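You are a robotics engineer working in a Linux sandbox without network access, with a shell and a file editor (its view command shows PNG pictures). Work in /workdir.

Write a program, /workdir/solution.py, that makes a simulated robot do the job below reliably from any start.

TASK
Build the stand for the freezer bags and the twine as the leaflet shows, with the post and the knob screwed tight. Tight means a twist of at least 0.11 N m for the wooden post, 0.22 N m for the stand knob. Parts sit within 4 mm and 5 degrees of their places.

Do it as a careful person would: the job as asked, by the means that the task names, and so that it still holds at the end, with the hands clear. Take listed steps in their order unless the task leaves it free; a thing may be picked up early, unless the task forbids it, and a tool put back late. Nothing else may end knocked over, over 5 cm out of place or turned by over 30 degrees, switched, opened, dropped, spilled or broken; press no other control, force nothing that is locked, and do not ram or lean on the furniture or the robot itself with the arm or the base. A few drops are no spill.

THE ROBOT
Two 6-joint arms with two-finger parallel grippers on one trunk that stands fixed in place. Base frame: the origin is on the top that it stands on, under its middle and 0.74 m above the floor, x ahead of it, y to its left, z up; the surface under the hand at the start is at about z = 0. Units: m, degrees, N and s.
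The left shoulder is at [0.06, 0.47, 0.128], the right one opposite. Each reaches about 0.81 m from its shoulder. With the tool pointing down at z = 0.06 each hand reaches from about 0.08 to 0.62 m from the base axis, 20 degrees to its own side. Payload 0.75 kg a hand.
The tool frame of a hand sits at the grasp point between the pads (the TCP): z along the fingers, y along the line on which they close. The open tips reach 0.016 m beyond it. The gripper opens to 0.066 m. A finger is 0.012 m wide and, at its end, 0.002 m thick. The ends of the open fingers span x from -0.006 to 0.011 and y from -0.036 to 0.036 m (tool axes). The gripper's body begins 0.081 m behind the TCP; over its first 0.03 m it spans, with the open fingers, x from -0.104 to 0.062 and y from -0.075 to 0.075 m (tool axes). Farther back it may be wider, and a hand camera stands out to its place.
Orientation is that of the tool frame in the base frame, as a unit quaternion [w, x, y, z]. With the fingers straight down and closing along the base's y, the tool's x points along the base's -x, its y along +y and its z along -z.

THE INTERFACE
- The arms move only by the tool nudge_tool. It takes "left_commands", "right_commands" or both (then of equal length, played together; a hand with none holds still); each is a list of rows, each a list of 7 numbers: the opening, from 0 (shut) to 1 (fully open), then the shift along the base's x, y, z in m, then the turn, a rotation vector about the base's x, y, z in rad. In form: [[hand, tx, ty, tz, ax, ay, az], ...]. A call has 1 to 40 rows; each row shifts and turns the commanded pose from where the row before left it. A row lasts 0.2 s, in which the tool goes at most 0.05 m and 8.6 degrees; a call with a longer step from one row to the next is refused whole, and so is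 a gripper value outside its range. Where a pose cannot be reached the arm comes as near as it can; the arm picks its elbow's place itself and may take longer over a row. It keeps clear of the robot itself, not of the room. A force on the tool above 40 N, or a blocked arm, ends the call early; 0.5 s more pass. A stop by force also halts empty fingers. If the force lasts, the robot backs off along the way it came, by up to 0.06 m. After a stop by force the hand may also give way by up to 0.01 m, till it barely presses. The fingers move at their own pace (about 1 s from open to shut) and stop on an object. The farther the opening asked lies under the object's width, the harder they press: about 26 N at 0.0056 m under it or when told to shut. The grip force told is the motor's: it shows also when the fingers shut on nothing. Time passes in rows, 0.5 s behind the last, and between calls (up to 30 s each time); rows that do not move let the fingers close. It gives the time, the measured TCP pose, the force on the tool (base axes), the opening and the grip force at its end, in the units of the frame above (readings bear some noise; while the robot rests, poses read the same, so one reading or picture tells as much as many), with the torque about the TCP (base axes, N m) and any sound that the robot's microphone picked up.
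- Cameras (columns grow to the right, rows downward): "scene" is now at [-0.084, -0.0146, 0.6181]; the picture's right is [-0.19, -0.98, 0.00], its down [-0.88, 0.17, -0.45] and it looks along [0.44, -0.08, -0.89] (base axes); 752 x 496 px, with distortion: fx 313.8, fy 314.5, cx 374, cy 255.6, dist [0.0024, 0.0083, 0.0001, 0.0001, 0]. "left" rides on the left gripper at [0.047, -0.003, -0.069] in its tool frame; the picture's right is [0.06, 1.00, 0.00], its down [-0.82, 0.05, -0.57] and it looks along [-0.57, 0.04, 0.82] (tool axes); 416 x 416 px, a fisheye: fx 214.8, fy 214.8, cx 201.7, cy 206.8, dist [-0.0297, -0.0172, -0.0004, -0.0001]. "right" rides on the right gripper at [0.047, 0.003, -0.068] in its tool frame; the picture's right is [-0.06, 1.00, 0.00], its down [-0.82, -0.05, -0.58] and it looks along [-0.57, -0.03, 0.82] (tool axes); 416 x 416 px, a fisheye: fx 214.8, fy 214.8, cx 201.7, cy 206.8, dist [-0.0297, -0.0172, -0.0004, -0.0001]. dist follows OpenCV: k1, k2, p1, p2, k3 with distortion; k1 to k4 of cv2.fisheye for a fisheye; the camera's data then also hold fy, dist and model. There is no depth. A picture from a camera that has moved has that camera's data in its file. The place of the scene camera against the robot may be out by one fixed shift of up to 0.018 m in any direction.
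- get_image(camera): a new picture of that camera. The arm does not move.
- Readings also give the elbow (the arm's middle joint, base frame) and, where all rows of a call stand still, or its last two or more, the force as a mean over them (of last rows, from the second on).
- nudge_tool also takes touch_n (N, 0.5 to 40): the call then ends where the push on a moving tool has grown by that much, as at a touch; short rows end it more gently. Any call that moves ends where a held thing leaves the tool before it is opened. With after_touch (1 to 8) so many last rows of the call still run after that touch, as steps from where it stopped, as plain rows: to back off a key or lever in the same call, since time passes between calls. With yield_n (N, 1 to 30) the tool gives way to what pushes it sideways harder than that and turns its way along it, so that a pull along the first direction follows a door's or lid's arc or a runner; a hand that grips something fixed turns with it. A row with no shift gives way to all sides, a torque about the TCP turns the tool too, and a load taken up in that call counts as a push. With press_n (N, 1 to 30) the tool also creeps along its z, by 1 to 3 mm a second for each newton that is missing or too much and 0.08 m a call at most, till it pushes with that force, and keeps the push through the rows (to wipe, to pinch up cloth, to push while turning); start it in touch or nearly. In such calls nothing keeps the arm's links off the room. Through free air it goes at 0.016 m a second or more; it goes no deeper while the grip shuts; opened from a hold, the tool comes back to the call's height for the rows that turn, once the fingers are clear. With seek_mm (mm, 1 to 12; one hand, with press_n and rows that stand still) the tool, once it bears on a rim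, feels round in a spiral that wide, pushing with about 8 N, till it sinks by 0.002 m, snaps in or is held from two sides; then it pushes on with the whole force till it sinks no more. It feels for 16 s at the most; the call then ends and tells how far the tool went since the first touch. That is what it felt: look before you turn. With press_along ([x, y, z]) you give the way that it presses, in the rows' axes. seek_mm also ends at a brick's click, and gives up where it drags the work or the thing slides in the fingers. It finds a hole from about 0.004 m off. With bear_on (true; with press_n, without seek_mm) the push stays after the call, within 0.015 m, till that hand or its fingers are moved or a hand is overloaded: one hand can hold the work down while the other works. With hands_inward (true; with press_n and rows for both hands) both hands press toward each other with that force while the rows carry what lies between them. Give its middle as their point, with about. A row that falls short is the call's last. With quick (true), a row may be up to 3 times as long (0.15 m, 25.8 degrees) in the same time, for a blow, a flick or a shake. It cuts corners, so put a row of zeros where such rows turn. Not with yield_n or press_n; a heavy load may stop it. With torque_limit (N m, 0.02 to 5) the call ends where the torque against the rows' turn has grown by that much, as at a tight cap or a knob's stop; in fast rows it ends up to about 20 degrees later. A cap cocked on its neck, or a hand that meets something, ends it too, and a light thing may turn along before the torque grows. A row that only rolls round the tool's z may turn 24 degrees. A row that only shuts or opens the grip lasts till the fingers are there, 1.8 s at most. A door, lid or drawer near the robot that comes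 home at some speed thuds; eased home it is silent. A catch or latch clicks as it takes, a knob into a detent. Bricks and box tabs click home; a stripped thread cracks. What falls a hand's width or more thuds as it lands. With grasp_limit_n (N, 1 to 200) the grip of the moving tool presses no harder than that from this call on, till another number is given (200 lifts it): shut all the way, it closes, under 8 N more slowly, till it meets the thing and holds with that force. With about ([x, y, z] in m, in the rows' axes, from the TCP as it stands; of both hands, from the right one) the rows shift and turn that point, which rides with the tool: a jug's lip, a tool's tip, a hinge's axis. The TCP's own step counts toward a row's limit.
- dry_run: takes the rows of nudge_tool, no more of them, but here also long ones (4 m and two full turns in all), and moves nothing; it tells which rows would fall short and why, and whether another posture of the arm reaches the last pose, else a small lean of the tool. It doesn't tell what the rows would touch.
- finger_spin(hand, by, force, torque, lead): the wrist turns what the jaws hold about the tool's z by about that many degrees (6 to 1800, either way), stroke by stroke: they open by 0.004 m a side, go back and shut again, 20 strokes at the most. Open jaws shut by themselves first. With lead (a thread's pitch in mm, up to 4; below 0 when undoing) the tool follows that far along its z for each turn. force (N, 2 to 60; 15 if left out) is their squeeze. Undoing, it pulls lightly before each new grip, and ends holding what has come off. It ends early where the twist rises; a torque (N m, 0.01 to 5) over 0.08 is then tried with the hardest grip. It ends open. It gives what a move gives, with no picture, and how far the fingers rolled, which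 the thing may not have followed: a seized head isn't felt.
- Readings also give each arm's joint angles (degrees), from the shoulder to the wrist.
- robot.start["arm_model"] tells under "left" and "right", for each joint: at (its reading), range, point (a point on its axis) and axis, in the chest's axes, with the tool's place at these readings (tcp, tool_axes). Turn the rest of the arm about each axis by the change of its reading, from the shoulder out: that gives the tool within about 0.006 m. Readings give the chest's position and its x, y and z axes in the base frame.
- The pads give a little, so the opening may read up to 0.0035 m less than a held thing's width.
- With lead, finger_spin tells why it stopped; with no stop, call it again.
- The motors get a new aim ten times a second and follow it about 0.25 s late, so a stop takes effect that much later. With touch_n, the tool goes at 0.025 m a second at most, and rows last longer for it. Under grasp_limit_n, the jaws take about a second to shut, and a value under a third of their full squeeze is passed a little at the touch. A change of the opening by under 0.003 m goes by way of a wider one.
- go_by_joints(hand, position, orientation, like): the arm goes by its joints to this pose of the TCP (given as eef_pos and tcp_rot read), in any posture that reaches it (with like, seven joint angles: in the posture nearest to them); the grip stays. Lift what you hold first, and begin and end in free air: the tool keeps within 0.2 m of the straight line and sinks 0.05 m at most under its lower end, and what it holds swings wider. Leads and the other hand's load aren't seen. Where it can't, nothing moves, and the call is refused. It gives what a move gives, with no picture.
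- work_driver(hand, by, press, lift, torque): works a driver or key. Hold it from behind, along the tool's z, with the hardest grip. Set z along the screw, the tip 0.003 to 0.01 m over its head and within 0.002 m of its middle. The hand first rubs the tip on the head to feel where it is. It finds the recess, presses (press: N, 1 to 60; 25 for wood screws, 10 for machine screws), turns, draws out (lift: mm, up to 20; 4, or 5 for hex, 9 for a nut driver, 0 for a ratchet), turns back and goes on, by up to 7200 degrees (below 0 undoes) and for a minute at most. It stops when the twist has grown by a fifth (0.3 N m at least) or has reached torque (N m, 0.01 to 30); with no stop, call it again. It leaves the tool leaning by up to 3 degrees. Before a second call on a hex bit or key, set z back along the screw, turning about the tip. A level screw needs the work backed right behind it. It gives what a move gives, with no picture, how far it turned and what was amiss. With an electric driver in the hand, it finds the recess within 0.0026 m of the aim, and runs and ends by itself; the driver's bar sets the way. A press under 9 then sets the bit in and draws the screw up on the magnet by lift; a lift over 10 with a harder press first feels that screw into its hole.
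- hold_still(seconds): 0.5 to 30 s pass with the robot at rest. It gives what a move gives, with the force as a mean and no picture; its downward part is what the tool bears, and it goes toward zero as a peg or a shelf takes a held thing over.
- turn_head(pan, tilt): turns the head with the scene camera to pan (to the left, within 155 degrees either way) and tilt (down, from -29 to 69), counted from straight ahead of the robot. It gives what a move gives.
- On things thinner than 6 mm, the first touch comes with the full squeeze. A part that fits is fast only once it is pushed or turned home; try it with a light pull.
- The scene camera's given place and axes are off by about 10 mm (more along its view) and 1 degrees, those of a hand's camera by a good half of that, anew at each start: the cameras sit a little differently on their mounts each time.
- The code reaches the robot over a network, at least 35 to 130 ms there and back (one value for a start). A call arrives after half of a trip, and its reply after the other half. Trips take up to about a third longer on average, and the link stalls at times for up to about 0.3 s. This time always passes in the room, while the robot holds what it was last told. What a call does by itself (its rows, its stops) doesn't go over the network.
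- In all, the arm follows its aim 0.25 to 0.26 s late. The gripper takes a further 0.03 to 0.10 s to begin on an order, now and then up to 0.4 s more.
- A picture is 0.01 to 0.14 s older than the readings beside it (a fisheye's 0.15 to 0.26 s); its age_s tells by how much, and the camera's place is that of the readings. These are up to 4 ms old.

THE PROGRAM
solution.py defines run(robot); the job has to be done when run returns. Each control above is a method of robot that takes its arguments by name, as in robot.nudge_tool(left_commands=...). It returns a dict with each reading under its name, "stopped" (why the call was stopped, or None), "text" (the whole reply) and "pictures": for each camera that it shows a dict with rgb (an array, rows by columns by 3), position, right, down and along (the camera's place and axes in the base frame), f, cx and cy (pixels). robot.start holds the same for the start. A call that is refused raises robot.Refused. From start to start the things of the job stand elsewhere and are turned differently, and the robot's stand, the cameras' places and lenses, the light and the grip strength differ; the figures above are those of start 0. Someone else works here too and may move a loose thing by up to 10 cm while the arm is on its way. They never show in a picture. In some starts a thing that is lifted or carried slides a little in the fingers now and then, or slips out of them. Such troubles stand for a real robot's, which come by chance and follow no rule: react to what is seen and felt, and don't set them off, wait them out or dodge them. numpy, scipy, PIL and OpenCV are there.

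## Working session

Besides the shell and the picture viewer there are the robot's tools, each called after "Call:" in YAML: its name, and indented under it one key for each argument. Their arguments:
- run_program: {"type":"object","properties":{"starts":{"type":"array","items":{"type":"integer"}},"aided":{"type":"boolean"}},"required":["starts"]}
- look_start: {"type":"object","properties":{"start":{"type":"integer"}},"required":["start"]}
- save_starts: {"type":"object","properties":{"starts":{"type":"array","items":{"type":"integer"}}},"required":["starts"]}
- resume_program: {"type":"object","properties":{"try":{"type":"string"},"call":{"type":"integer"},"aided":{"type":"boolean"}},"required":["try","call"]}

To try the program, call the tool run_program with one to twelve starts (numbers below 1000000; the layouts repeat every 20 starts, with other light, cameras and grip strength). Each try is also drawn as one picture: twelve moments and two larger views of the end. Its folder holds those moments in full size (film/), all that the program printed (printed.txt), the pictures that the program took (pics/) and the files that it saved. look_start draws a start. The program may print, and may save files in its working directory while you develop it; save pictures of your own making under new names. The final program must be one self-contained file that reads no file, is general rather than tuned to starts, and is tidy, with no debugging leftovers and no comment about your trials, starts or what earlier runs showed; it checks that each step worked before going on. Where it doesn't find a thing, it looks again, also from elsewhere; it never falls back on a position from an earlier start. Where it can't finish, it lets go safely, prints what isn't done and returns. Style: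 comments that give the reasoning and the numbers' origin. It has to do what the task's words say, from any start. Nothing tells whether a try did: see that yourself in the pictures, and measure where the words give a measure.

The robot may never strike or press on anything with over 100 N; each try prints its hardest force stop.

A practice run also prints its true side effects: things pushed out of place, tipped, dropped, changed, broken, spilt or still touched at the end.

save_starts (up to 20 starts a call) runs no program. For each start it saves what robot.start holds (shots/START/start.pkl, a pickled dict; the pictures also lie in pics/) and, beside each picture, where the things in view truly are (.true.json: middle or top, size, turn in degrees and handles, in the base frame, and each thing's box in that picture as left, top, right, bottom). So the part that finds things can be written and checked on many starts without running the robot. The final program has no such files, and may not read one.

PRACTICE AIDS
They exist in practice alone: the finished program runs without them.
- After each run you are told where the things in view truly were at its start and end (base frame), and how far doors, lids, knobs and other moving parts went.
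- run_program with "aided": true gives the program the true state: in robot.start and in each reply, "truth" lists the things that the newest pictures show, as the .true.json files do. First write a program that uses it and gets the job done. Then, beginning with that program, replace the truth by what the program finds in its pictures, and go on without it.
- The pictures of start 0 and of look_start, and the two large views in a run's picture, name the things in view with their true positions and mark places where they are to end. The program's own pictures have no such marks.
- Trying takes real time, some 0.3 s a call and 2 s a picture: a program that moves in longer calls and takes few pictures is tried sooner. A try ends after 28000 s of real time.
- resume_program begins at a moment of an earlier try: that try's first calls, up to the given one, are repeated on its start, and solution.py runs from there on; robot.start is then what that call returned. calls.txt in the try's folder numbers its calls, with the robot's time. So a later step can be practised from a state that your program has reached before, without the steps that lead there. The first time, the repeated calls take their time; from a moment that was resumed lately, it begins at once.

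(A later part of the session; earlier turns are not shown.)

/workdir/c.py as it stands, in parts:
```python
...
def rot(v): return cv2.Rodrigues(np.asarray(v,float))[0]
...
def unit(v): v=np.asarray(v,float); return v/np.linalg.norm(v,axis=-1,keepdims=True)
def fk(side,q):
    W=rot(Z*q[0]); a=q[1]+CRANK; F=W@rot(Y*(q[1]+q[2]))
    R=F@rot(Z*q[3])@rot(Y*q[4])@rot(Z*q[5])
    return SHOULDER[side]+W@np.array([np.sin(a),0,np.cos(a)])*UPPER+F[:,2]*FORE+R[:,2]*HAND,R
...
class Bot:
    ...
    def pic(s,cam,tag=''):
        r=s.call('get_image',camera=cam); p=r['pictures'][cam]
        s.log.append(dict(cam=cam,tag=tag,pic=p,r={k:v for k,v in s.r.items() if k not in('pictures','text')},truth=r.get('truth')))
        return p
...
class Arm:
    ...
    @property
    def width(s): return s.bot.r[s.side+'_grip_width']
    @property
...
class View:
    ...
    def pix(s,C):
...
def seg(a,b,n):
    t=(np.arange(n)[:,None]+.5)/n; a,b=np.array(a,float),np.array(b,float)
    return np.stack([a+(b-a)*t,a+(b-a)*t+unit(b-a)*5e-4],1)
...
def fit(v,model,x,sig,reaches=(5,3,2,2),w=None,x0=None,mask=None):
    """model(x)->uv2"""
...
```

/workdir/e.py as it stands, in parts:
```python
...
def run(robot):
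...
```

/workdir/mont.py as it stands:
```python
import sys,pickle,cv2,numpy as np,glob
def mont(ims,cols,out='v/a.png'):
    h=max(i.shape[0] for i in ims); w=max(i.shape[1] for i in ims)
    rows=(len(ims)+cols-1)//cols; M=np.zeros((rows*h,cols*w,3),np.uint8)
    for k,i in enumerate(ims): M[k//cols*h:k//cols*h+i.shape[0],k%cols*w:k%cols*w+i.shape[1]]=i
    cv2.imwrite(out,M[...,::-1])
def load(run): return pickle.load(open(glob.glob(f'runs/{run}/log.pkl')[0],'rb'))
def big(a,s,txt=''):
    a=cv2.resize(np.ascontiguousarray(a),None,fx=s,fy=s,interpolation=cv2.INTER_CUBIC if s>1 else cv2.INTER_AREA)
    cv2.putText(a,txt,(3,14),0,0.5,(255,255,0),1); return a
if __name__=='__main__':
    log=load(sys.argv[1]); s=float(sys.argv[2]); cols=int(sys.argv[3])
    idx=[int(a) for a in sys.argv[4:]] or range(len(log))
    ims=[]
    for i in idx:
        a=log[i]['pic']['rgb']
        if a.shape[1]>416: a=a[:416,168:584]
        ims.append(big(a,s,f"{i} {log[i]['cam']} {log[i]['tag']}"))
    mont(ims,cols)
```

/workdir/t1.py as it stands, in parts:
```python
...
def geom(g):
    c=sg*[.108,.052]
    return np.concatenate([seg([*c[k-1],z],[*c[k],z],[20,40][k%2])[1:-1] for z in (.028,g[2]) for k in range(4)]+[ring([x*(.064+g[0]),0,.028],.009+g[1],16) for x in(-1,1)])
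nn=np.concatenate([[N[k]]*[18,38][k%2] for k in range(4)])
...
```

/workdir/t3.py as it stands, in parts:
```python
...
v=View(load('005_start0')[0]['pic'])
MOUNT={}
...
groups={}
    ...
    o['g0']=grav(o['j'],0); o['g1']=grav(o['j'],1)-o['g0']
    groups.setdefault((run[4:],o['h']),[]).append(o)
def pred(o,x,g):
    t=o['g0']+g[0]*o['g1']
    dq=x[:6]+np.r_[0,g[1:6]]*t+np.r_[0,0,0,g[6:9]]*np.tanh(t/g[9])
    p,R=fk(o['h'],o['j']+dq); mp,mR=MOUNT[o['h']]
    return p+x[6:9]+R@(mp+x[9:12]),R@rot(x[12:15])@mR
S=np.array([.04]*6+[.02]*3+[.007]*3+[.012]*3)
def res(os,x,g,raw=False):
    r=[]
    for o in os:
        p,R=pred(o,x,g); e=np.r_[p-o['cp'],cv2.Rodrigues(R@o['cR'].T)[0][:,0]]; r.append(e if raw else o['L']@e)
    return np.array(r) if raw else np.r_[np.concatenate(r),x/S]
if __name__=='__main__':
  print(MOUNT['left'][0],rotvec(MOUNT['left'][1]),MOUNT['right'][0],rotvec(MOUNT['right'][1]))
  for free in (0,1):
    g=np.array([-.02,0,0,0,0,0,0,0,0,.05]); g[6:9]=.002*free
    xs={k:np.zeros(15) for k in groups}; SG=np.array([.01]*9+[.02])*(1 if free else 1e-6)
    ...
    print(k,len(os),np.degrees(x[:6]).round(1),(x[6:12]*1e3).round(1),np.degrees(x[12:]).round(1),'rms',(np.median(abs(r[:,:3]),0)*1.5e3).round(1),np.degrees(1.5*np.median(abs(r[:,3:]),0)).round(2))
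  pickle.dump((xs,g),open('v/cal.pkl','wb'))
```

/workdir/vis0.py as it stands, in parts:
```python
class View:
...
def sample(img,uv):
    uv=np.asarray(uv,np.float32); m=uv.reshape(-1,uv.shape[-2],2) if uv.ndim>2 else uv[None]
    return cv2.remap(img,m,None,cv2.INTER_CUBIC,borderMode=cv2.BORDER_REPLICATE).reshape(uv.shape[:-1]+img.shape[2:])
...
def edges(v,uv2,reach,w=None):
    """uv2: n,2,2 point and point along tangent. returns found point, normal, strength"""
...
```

View /workdir/v/a.png

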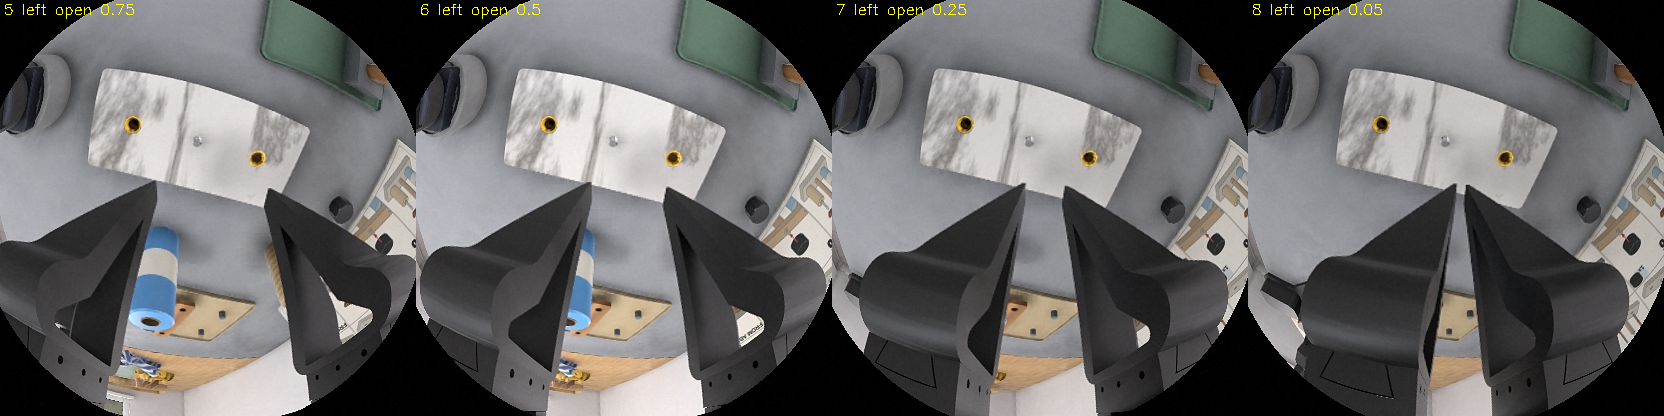

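```bash
cd /workdir; cat > t5.py <<'EOF'
from t3 import *
xs,g=pickle.load(open('v/cal.pkl','rb'))
# segments, oriented so that background lies on the same side
F=np.array([[8,0,15.3],[-.5,0,14.8], [-1.6,0,12.5],[-15,1.5,-52], [23,13,-42],[9,1,14], [12,1,-35],[14.5,1.2,-45.5], [16,1.3,-48],[22,1.4,-54.5], [21,1.5,-58],[13,1.5,-58], [-8.5,1.5,-62.5],[-8.6,1.5,-67]])*1e-3
NS=[4,24,20,6,8,8,4]
def fingers(F,asym,width):
    S=np.concatenate([seg(F[2*k],F[2*k+1],n) for k,n in enumerate(NS)])+Y*width/2
    return np.concatenate([S+asym,S*[1,-1,1]-asym])
n1=sum(NS)
items=[]
for s in (0,3,8,10,12,16):
    for l in load(f'007_start{s}'):
        if l['tag'] in('roll 0','roll 80','roll -80') or 'open' in l['tag']: items.append(((f'start{s}',l['cam']),View(l['pic']),l['r'][l['cam']+'_grip_width']))
for s in range(20):
    r=pickle.load(open(f'shots/{s}/start.pkl','rb'))
    for h in('left','right'): items.append(((f'start{s}',h),View(r['pictures'][h]),r[h+'_grip_width']))
def proj(h,x,P):
    mp,mR=MOUNT[h]; return v.pix((P-mp-x[:3])@rot(x[3:])@mR)
asym=np.zeros(3); W0=np.r_[np.ones(n1),-np.ones(n1)][:,None]*unit([1,1,1])
def Wof(w):
    W=W0.copy()
    if w<.06: 
        for o in(0,n1): W[o+48:o+70]=0
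    if w<.025:
        for o in(0,n1): W[o:o+28]=0; W[o+48:o+n1]=0
    return W
cam={}
SC=np.array([.007]*3+[.012]*3)
for k,vw,w in items:
    if k in cam or w<.06: continue
    P=fingers(F,asym,w); b=cv2.GaussianBlur(vw.log.mean(2),(0,0),1.5); b=np.log(b+.05)
    G=np.stack(np.meshgrid(*[np.arange(-.016,.0161,.002)]*3),-1).reshape(-1,3); mp,mR=MOUNT[k[1]]
    uv=v.pix((P[::2]-mp-G[:,None,None])@mR); u=uv[:,:,0]; t=unit(uv[:,:,1]-u); n=np.stack([-t[...,1],t[...,0]],-1)
    sc=np.clip((sample(b,u+4*n)-sample(b,u-4*n))*W0[::2,0],-.2,.4).sum(1)
    cam[k]=fit(vw,lambda x:proj(k[1],x,P),np.r_[G[sc.argmax()],0,0,0],SC,(10,8,6),W0,x0=np.zeros(6))[0]
keys=list(cam); F0=F.copy()
for reach,wmin in [(8,.06),(6,.06),(6,.04),(6,.03),(5,.01),(4,0),(3,0),(2,0),(2,0),(2,0)]:
    n=45+6*len(keys); H=np.zeros((n,n)); b=np.zeros(n); E=[]
    H[:45,:45]=np.eye(45)/.003**2; H[43,43]=1e12
    for a,k in enumerate(keys):
        ix=np.r_[45+6*a:51+6*a]; H[ix,ix]+=1/SC**2; b[ix]-=cam[k]/SC**2
        if k in xs:
            s=np.array([.0003,.0003,1,.001,.001,1]); H[ix,ix]+=1/s**2; b[ix]-=(cam[k]-xs[k][9:])/s**2
    for k,vw,w in items:
        if w<wmin: continue
        f=lambda z:proj(k[1],z[45:],fingers(z[:42].reshape(-1,3),z[42:45],w)); z=np.r_[F.ravel(),asym,cam[k]]
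        uv=f(z); q,nn,gg=edges(vw,uv,reach,Wof(w)); u=uv[:,0]; e=((q-u)*nn).sum(1)
        ok=(gg>.06)*(np.linalg.norm(q-v.c,axis=1)<215)*((q>2)&(q<413)).all(1); E.append(np.where(ok,e,np.nan))
        J=np.stack([((f(z+d*1e-6)[:,0]-u)*nn).sum(1)/1e-6 for d in np.eye(51)],1); Wt=ok/(1+(e/(reach/3))**2)**2/.5**2
        a=keys.index(k); ix=np.r_[:45,45+6*a:51+6*a]; H[np.ix_(ix,ix)]+=J.T@(J*Wt[:,None]); b[ix]+=J.T@(Wt*e)
    d=np.linalg.solve(H,b); F=F+d[:42].reshape(-1,3); asym=asym+d[42:45]
    for a,k in enumerate(keys): cam[k]=cam[k]+d[45+6*a:51+6*a]
    E=np.array(E); print(reach,np.nanmedian(abs(E)),np.isfinite(E).mean())
print((F*1e3).round(2).reshape(-1,6),asym*1e3); print(np.nanmedian(E,0).round(1))
C=np.array([cam[k] for k in keys]); print('mean',C.mean(0),'sd',C.std(0),'max',abs(C).max(0))
for k in xs: print(k,(cam[k][:3]*1e3).round(1),((cam[k]-xs[k][9:])[:3]*1e3).round(1),np.degrees(cam[k][3:]).round(2),np.degrees(cam[k]-xs[k][9:])[3:].round(2))
pickle.dump((F,asym,cam),open('v/fing.pkl','wb'))
EOF
time python3 t5.py
```

```text
8 0.6818366000668266 0.9159850640113798
6 0.22335253875283395 0.8855796586059744
6 0.15394288208298357 0.8518888206388207
6 0.12839320685862504 0.8185135135135135
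5 0.12245698641939926 0.7445101351351351
4 0.12115349900381704 0.6880993897122929
3 0.11803440615912107 0.6826503923278117
2 0.11299614567400193 0.6646687009590235
2 0.11225087227565961 0.658129904097646
2 0.11613757270030617 0.655514385353095
[[  6.92   0.1   16.11  -1.27  -0.03  15.8 ]
 [ -1.23  -0.17  17.68 -21.05   5.28 -38.06]
 [ 19.61  27.39 -42.24   7.48   0.28  18.88]
 [  8.52   6.36 -38.9   10.81   7.18 -49.22]
 [ 17.26   7.33 -51.33  21.78   7.36 -56.91]
 [ 21.95   7.24 -55.97   2.07   7.46 -55.98]
 [-18.77   7.62 -57.27 -19.03   7.71 -62.06]] [ 0.0612  0.     -0.1052]
[-0.  -0.  -0.   0.  -0.4  0.   0.   0.   0.   0.   0.1  0.   0.   0.   0.   0.   0.   0.   0.   0.   0.  -0.  -0.1 -0.  -0.  -0.  -0.  -0.   0.3  0.9 -0.4
 -0.1  0.   0.1  0.   0.1 -0.   0.   0.   0.   0.   0.   0.   0.   0.   0.  -0.1 -0.4 -0.1  0.1  0.1  0.1 -0.6  0.1  0.1 -0.2  0.   1.   2.2  nan  nan  nan
  nan  0.8 -0.1 -0.  -0.   0.   0.  -0.   0.2 -0.   0.   0.  -0.   0.  -0.   0.   0.4  0.   0.  -0.   0.   0.  -0.  -0.  -0.  -0.  -0.  -0.   0.  -0.   0.
 -0.  -0.  -0.   0.   0.  -0.   0.   0.   0.   0.  -1.1  0.4  0.1 -0.  -0.  -0.  -0.  -0.  -0.  -0.  -0.  -0.  -0.  -0.  -0.  -0.1 -0.   0.   0.4 -0.  -0.1
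 -0.1 -1.3  0.1 -0.2 -0.1  0.2 -0.1 -1.1 -2.   nan  nan  nan -0.1 -1.1  0.1  0.1  0.  -0.  -0.  -0.1 -0.1  0.  -0.  -0. ]
mean [-0.0003  0.     -0.0001 -0.0014 -0.0016 -0.0007] sd [0.0042 0.0034 0.0057 0.0063 0.008  0.0076] max [0.0097 0.01   0.013  0.0164 0.0309 0.0337]
('start0', 'left') [ 5.7 -4.6  2.5] [ 0.1 -0.4 -0.8] [ 0.26 -0.   -0.2 ] [-0.06 -0.03 -0.21]
('start0', 'right') [-1.4  0.2  0.1] [-0.2  0.   0.1] [-0.16  0.58  0.4 ] [-0.06 -0.03  0.51]
('start19', 'left') [-5.4  8.2 -4.9] [ 0.3 -0.2 -1. ] [-0.07  0.22 -0.49] [-0.02 -0.02 -0.36]
('start19', 'right') [ 3.8  3.  -4.3] [ 0.2 -0.1 -1.5] [-0.58  0.39 -0.22] [ 0.01  0.01 -0.09]
('start3', 'left') [-5.2  1.5 -5.9] [-0.3  0.  -1.2] [ 0.18 -0.04 -0.16] [-0.05  0.04 -0.  ]
('start3', 'right') [-0.6 10.   3.6] [ 0.1  0.1 -0.2] [-0.12 -0.18 -0.09] [0.04 0.03 0.03]
('start8', 'left') [0.8 2.2 5.6] [ 0.1 -0.2 -1.9] [ 0.17 -0.48 -0.42] [-0.08 -0.04  0.01]
('start8', 'right') [-4.2  1.9  3.6] [ 0.1  0.3 -1.4] [-0.13 -0.21  0.29] [ 0.02 -0.02  0.3 ]
('start10', 'left') [-6.  -1.1  1.7] [-0.2 -0.7 -2.3] [ 0.16 -0.28 -0.08] [-0.12  0.04 -0.17]
('start10', 'right') [-3.  -2.5  5.1] [-0.4  0.  -2.4] [-0.52 -0.29  0.2 ] [0.05 0.02 0.19]
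('start12', 'left') [-4.7 -2.9  0.8] [-0.  -0.1 -1.7] [-0.19 -0.27  0.07] [-0.05 -0.02  0.03]
('start12', 'right') [ 3.5 -0.8 -6.7] [ 0.1  0.3 -1. ] [-0.39 -1.1   0.22] [0.02 0.06 0.27]
('start16', 'left') [-5.7  0.7  7.4] [ 0.1 -0.3 -1.1] [-0.18  0.2  -0.02] [-0.08 -0.03 -0.19]
('start16', 'right') [0.7 5.7 0.8] [-0.1  0.  -3.3] [-0.04 -0.43  0.14] [0.01 0.02 0.06]/workdir/t5.py:54: RuntimeWarning: All-NaN slice encountered
  print((F*1e3).round(2).reshape(-1,6),asym*1e3); print(np.nanmedian(E,0).round(1))

real	0m25.774s
user	0m25.465s
sys	0m0.699s
```

```bash
cd /workdir; cp v/fing.pkl v/fing0.pkl; python3 - <<'EOF'
s=open('t5.py').read()
s=s.replace("NS=[4,24","F=pickle.load(open('v/fing0.pkl','rb'))[0]\nF=np.array([[F[2*k]+(F[2*k+1]-F[2*k])*t for t in T] for k,T in enumerate([(.1,.9),(.08,1.12),(.17,.9),(0,.65),(-.7,.3),(.22,.7),(0.1,1)])]).reshape(-1,3)\nNS=[4,24")
s=s.replace("H[43,43]=1e12","H[42,42]=H[43,43]=H[44,44]=1e14\n    for k in range(14): t=unit(F[k]-F[k^1]); H[3*k:3*k+3,3*k:3*k+3]+=1e13*np.outer(t,t)")
s=s.replace("pickle.dump((F,asym,cam)","""for k,vw,w in items[-40:]:
    P=fingers(F,asym,w); x,e,ok,sd,_,_=fit(vw,lambda x:proj(k[1],x,P),cam[k],SC,(4,3,2),W0,x0=np.zeros(6))
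    if k in xs: print(k,((x-xs[k][9:])[:3]*1e3).round(1),np.degrees(x-xs[k][9:])[3:].round(2),np.degrees(x-cam[k])[3:].round(2),(sd[:3]*1e3).round(2),np.degrees(sd[3:]).round(2),((abs(e)<.7)*ok).mean().round(2))
    elif ((abs(e)<.7)*ok).mean()<.7: print(k,'poor',((abs(e)<.7)*ok).mean())
pickle.dump((F,asym,cam)""").replace("for k in xs: print(k,(cam","for k in []: print(k,(cam").replace("; print(reach,np.nanmedian(abs(E)),np.isfinite(E).mean())","").replace("print(np.nanmedian(E,0).round(1))","print(abs(np.nanmedian(E,0)).max())")
open('t5.py','w').write(s)
EOF
python3 t5.py
```

```text
[[  6.1    0.1   16.12  -0.49   0.04  16.02]
 [ -2.89   0.28  13.25 -23.41   5.93 -44.77]
 [ 17.55  22.82 -31.84   8.73   2.97  12.77]
 [  8.81   5.85 -38.9    9.42   7.95 -45.5 ]
 [ 13.77   6.95 -47.69  18.67   7.56 -52.94]
 [ 17.58   7.82 -55.82   8.04   7.62 -55.91]
 [-18.51   7.49 -57.55 -19.04   7.71 -61.97]] [ 0.     -0.     -0.0002]
nan
mean [-0.0001 -0.0001 -0.0002 -0.0004 -0.0023 -0.0008] sd [0.0043 0.0034 0.0057 0.0063 0.006  0.0053] max [0.0097 0.01   0.013  0.0159 0.0186 0.0111]
('start0', 'left') [ 0.2 -0.2 -0.7] [ 0.05 -0.18 -0.16] [ 0.03 -0.1   0.  ] [0.06 0.16 0.05] [0.05 0.07 0.08] 0.93
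('start0', 'right') [-0.1  0.1  0.1] [-0.01 -0.07  0.55] [-0.   -0.04 -0.01] [0.05 0.14 0.04] [0.05 0.06 0.07] 0.94
('start3', 'left') [-0.3 -0.  -1.3] [-0.    0.02 -0.03] [-0.01 -0.01 -0.03] [0.07 0.18 0.04] [0.08 0.08 0.08] 0.83
('start3', 'right') [ 0.1  0.1 -0.1] [0.07 0.02 0.06] [ 0.02 -0.02  0.01] [0.07 0.13 0.05] [0.05 0.07 0.07] 0.86
('start8', 'left') [ 0.2  0.  -1.9] [ 0.06 -0.09  0.1 ] [ 0.06 -0.04  0.04] [0.05 0.13 0.05] [0.05 0.07 0.07] 0.92
('start8', 'right') [ 0.1  0.4 -1.3] [ 0.08 -0.07  0.37] [ 0.03 -0.01  0.03] [0.05 0.12 0.04] [0.05 0.06 0.06] 0.93
('start10', 'left') [-0.2 -0.5 -2.3] [ 0.01 -0.   -0.08] [ 0.03 -0.05  0.04] [0.05 0.14 0.04] [0.06 0.07 0.07] 0.82
('start10', 'right') [-0.3  0.  -2.5] [0.08 0.03 0.23] [ 0.04 -0.02  0.02] [0.05 0.12 0.04] [0.05 0.06 0.06] 0.88
('start12', 'left') [-0.   0.1 -1.7] [ 0.08 -0.04  0.1 ] [ 0.04 -0.01  0.02] [0.05 0.13 0.04] [0.05 0.06 0.07] 0.94
('start12', 'right') [ 0.1  0.4 -1.1] [0.08 0.08 0.29] [ 0.03 -0.01  0.01] [0.08 0.19 0.06] [0.08 0.08 0.09] 0.86
('start16', 'left') [ 0.2 -0.3 -0.8] [-0.05 -0.15 -0.14] [-0.   -0.11 -0.01] [0.05 0.13 0.07] [0.07 0.06 0.07] 0.81
('start16', 'right') [-0.2  0.  -3.3] [0.06 0.06 0.09] [0.02 0.03 0.01] [0.06 0.14 0.04] [0.05 0.06 0.07] 0.95
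('start18', 'left') poor 0.6043123556056348
('start19', 'left') [ 0.4 -0.3 -0.9] [-0.09 -0.1  -0.37] [-0.08 -0.09 -0.03] [0.07 0.16 0.06] [0.08 0.07 0.07] 0.82
('start19', 'right') [ 0.2 -0.2 -1.6] [-0.    0.08 -0.13] [-0.01  0.05 -0.02] [0.07 0.18 0.05] [0.06 0.07 0.08] 0.93/workdir/t5.py:57: RuntimeWarning: All-NaN slice encountered
  print((F*1e3).round(2).reshape(-1,6),asym*1e3); print(abs(np.nanmedian(E,0)).max())
```

```bash
cd /workdir
python3 - <<'EOF'
s=open('t3.py').read()
s=s.replace("+np.r_[0,0,0,g[6:9]]*np.tanh(t/g[9])","").replace("mp,mR=MOUNT[o['h']]\n","mp,mR=MOUNT[o['h']]; p=p-100*g[6]*(p-fk(o['h'],o['j']+dq*[1,1,1,0,0,0])[0])\n").replace("for free in (0,1)","for free in (1,)").replace("pickle.dump((xs,g),open('v/cal.pkl','wb'))","").replace("g[6:9]=.002*free","")
open('t3b.py','w').write(s)
EOF
python3 t3b.py | cut -c1-170
```

```text
[ 0.0471 -0.0028 -0.068 ] [-0.4899 -0.4618  1.4603] [ 0.047   0.0028 -0.0677] [-0.4691 -0.498   1.575 ]
chi 1.165674003001663 g [-0.0096 -0.0002 -0.0011  0.0084  0.0087  0.0216  0.0005  0.      0.      0.05  ]
('start0', 'left') 45 [-0.5  0.   0.1  2.5  1.  -0.2] [ 1.5 -2.7  2.4  5.6 -4.3  3.3] [0.3 0.  0. ] rms [1.2 0.8 0.3] [0.21 0.3  0.13]
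('start0', 'right') 43 [-0.4 -0.4  0.1  3.5 -0.5 -1.2] [ 3.6 -4.   2.3 -1.2  0.2  0.1] [-0.1  0.6 -0.1] rms [1.6 1.3 0.5] [0.42 0.32 0.15]
('start19', 'left') 16 [-0.3  0.2  0.2  2.4  0.6 -0.8] [-1.5 -3.   0.5 -5.7  8.4 -3.5] [-0.   0.2 -0.1] rms [0.8 1.2 0.3] [0.31 0.15 0.08]
('start19', 'right') 16 [ 0.8  0.1  0.1 -1.4  1.7 -1.2] [ 8.3  0.3  2.9  3.6  3.1 -2.4] [-0.6  0.4 -0.1] rms [0.5 0.9 0.3] [0.29 0.09 0.08]
('start3', 'left') 27 [ 0.4 -0.3 -0.2 -0.2  2.7 -1.5] [ 4.7 -0.2  0.7 -4.8  1.5 -4.4] [ 0.2 -0.1 -0.1] rms [1.3 1.3 0.5] [0.33 0.29 0.08]
('start3', 'right') 27 [-0.8  1.  -0.   2.9 -2.6 -0.4] [-7.8 -2.8  8.5 -0.7  9.9  3.4] [-0.2 -0.2 -0.1] rms [2.7 2.4 1. ] [0.46 0.67 0.14]
('start8', 'left') 27 [-0.8  0.   0.3  4.8 -1.  -4.5] [-8.4 -6.3  1.9  0.7  2.4  7.1] [ 0.2 -0.4 -0.4] rms [1.8 1.5 0.8] [0.33 0.42 0.11]
('start8', 'right') 27 [ 1.3  0.4  0.4 -1.7 -1.2  0.1] [ 4.8  0.1  4.3 -4.2  1.6  4.8] [-0.1 -0.2 -0. ] rms [1.9 1.2 0.6] [0.45 0.37 0.1 ]
('start10', 'left') 27 [-1.9 -0.  -0.2  5.3 -2.5  0.9] [-8.8 -2.   1.2 -5.7 -0.4  3.7] [ 0.3 -0.3  0.1] rms [2.1 1.2 0.8] [0.24 0.55 0.09]
('start10', 'right') 27 [-0.8  0.7 -0.3  1.7  0.2 -0.1] [-2.9 -2.6  6.  -2.6 -2.5  7.6] [-0.6 -0.3  0. ] rms [3.7 2.  2. ] [0.51 0.85 0.09]
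('start12', 'left') 27 [0.5 0.3 0.1 0.1 0.2 0.1] [-2.5 -0.3  4.7 -4.6 -2.8  2.4] [-0.1 -0.2  0. ] rms [1.4 1.3 0.4] [0.28 0.25 0.07]
('start12', 'right') 27 [ 0.3  0.5  0.1  1.8 -2.  -0.7] [ 0.2 -3.7  9.1  3.3 -1.1 -5.9] [-0.4 -1.1 -0. ] rms [2.5 3.7 1.5] [0.98 0.4  0.19]
('start16', 'left') 27 [0.2 1.1 0.3 0.3 0.5 1.9] [ 0.1 -0.6  9.6 -5.8  1.   8.6] [-0.1  0.2  0.2] rms [1.  2.2 3.4] [0.75 0.37 0.13]
('start16', 'right') 27 [-0.7  0.7 -0.   0.1 -0.8  1.4] [-7.8  0.3  7.8  0.8  5.7  3.9] [-0.1 -0.4  0.1] rms [1.9 2.3 1.7] [0.63 0.33 0.15]
```

```bash
cd /workdir; sed -i 's/\.028/.024/g; s/\.009+g\[1\]/.0087+g[1]/' t1.py; python3 t1.py; python3 - <<'EOF'
s=open('t3.py').read()
s=s.replace("for free in (0,1)","for free in (1,)").replace("pickle.dump((xs,g),open('v/cal.pkl','wb'))","")
s=s.replace("    return np.array(r) if raw else np.r_[np.concatenate(r),x/S]","    return np.array(r) if raw else np.r_[np.concatenate(r),(x-np.r_[np.zeros(9),CAM[os[0]['k']]])/S]").replace("[.007]*3+[.012]*3)","[.0002]*3+[.001]*3)\nCAM=pickle.load(open('v/fing.pkl','rb'))[2]").replace("    groups.setdefault","    o['k']=(run[4:],o['h'])\n    groups.setdefault")
s+="""
  for k in [('start12','right'),('start16','left')]:
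    for o,r in zip(groups[k],res(groups[k],xs[k],g,True)):
      if o['tag']!='rand': print(o['tag'],np.degrees(r[3:]@rot(Z*o['j'][0])).round(2),(o['g0']+g[0]*o['g1'])[3:5].round(2))
"""
open('t3b.py','w').write(s)
EOF
python3 t3b.py | cut -c1-170
```

```text
[ 0.1832 -0.1803] [0.1913 0.547  1.1688] [ 83.73 102.   109.1  126.  ]
[ 0.0471 -0.0028 -0.068 ] [-0.4899 -0.4618  1.4603] [ 0.047   0.0028 -0.0677] [-0.4691 -0.498   1.575 ]
chi 1.056470256839348 g [-0.0319  0.     -0.0006  0.0048  0.0022  0.0127 -0.0008 -0.0001 -0.0011  0.0931]
('start0', 'left') 44 [-0.7 -0.3  0.2  2.5  1.  -0.2] [ 2.9 -3.1 -3.5  5.9 -4.5  2.5] [ 0.3  0.  -0.2] rms [1.2 0.9 0.4] [0.22 0.25 0.12]
('start0', 'right') 42 [-0.6 -0.8  0.3  3.5 -0.6 -1.9] [ 3.1 -2.9 -2.2 -1.   0.5 -0.1] [-0.1  0.6  0.4] rms [1.6 1.  0.5] [0.32 0.37 0.15]
('start19', 'left') 16 [-0.3  0.1  0.1  2.4  0.6 -0.4] [-1.7 -3.5 -5.2 -5.5  8.2 -4.9] [-0.   0.2 -0.5] rms [0.7 0.9 0.3] [0.22 0.1  0.07]
('start19', 'right') 16 [ 0.8  0.1 -0.1 -1.4  1.7 -1.1] [ 8.2  0.4 -3.4  3.8  3.  -4.4] [-0.6  0.4 -0.2] rms [0.7 0.7 0.2] [0.21 0.16 0.07]
('start3', 'left') 27 [ 0.1 -0.6  0.2 -0.2  2.4 -1.8] [ 7.2 -0.5 -4.5 -5.   1.6 -5.9] [ 0.2 -0.  -0.1] rms [1.8 1.2 0.5] [0.26 0.35 0.09]
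('start3', 'right') 27 [-0.9  0.5 -0.1  2.8 -2.3 -0.5] [-8.2 -1.8  1.2 -0.7 10.1  3.6] [-0.1 -0.2 -0.1] rms [2.4 1.6 0.9] [0.33 0.46 0.1 ]
('start8', 'left') 27 [-0.8 -0.2  0.3  4.8 -1.  -4.6] [-8.8 -7.1 -4.   0.9  2.3  5.7] [ 0.2 -0.5 -0.4] rms [1.7 1.  0.4] [0.22 0.34 0.12]
('start8', 'right') 27 [ 1.5 -0.   0.6 -1.7 -1.3 -0.1] [ 6.3  0.2 -2.  -4.2  2.   3.8] [-0.1 -0.2  0.3] rms [2.1 1.1 0.5] [0.25 0.43 0.09]
('start10', 'left') 27 [-2.1 -0.3  0.   5.3 -2.6  0.9] [-7.7 -2.8 -4.9 -5.8 -0.8  1.8] [ 0.2 -0.3 -0. ] rms [2.3 1.4 0.7] [0.28 0.5  0.1 ]
('start10', 'right') 27 [-0.6  0.2  0.2  1.9  0.1 -0.2] [ 0.4 -1.4 -1.5 -2.8 -2.4  5.2] [-0.6 -0.2  0.2] rms [1.5 1.4 1. ] [0.27 0.32 0.09]
('start12', 'left') 27 [ 0.3  0.   0.1  0.1  0.4 -0.1] [-0.2 -0.5 -2.4 -4.6 -2.7  0.8] [-0.1 -0.2  0.1] rms [1.2 1.1 0.4] [0.27 0.34 0.11]
('start12', 'right') 27 [ 0.1 -0.3  0.5  1.9 -2.  -1. ] [ 0.2 -2.3  0.6  3.4 -0.7 -6.7] [-0.4 -1.1  0.2] rms [1.6 3.3 1.3] [0.62 0.34 0.13]
('start16', 'left') 23 [-0.   0.8  0.   0.3  0.9  1.8] [ 2.8 -0.5  1.6 -5.5  0.8  7.5] [-0.2  0.2  0. ] rms [2.8 1.2 1.6] [0.26 0.66 0.18]
('start16', 'right') 27 [-0.6 -0.1  0.7  0.2 -1.1  1.4] [-6.   1.8 -0.2  0.8  5.8  0.9] [-0.  -0.4  0.2] rms [1.3 1.3 0.6] [0.33 0.3  0.13]
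roll -160 [-0.35  0.46 -0.02] [-0.08 -0.26]
roll -120 [-0.45  0.29 -0.11] [-0.21 -0.16]
roll -80 [-0.15 -0.42  0.03] [-0.25  0.01]
roll -40 [ 0.16 -1.4  -0.23] [-0.16  0.16]
roll 0 [ 0.1  -0.34 -0.07] [-0.01  0.23]
roll 40 [-0.25  0.32 -0.02] [0.16 0.17]
roll 80 [ 0.19 -0.17 -0.04] [0.25 0.03]
roll 120 [-0.73  0.59  0.06] [ 0.22 -0.14]
roll 160 [-0.48  0.42  0.07] [ 0.09 -0.25]
roll -160 [-1.01  2.26  0.01] [-0.09 -0.26]
roll -80 [-0.17  0.16  0.02] [-0.25  0.02]
roll 0 [-0.18  0.2   0.09] [0.   0.23]
roll 40 [-0.09 -0.01 -0.07] [0.16 0.17]
roll 80 [ 2.29 -0.04 -0.62] [0.25 0.02]
roll 160 [-0.11  0.16  0.12] [ 0.08 -0.25]
```

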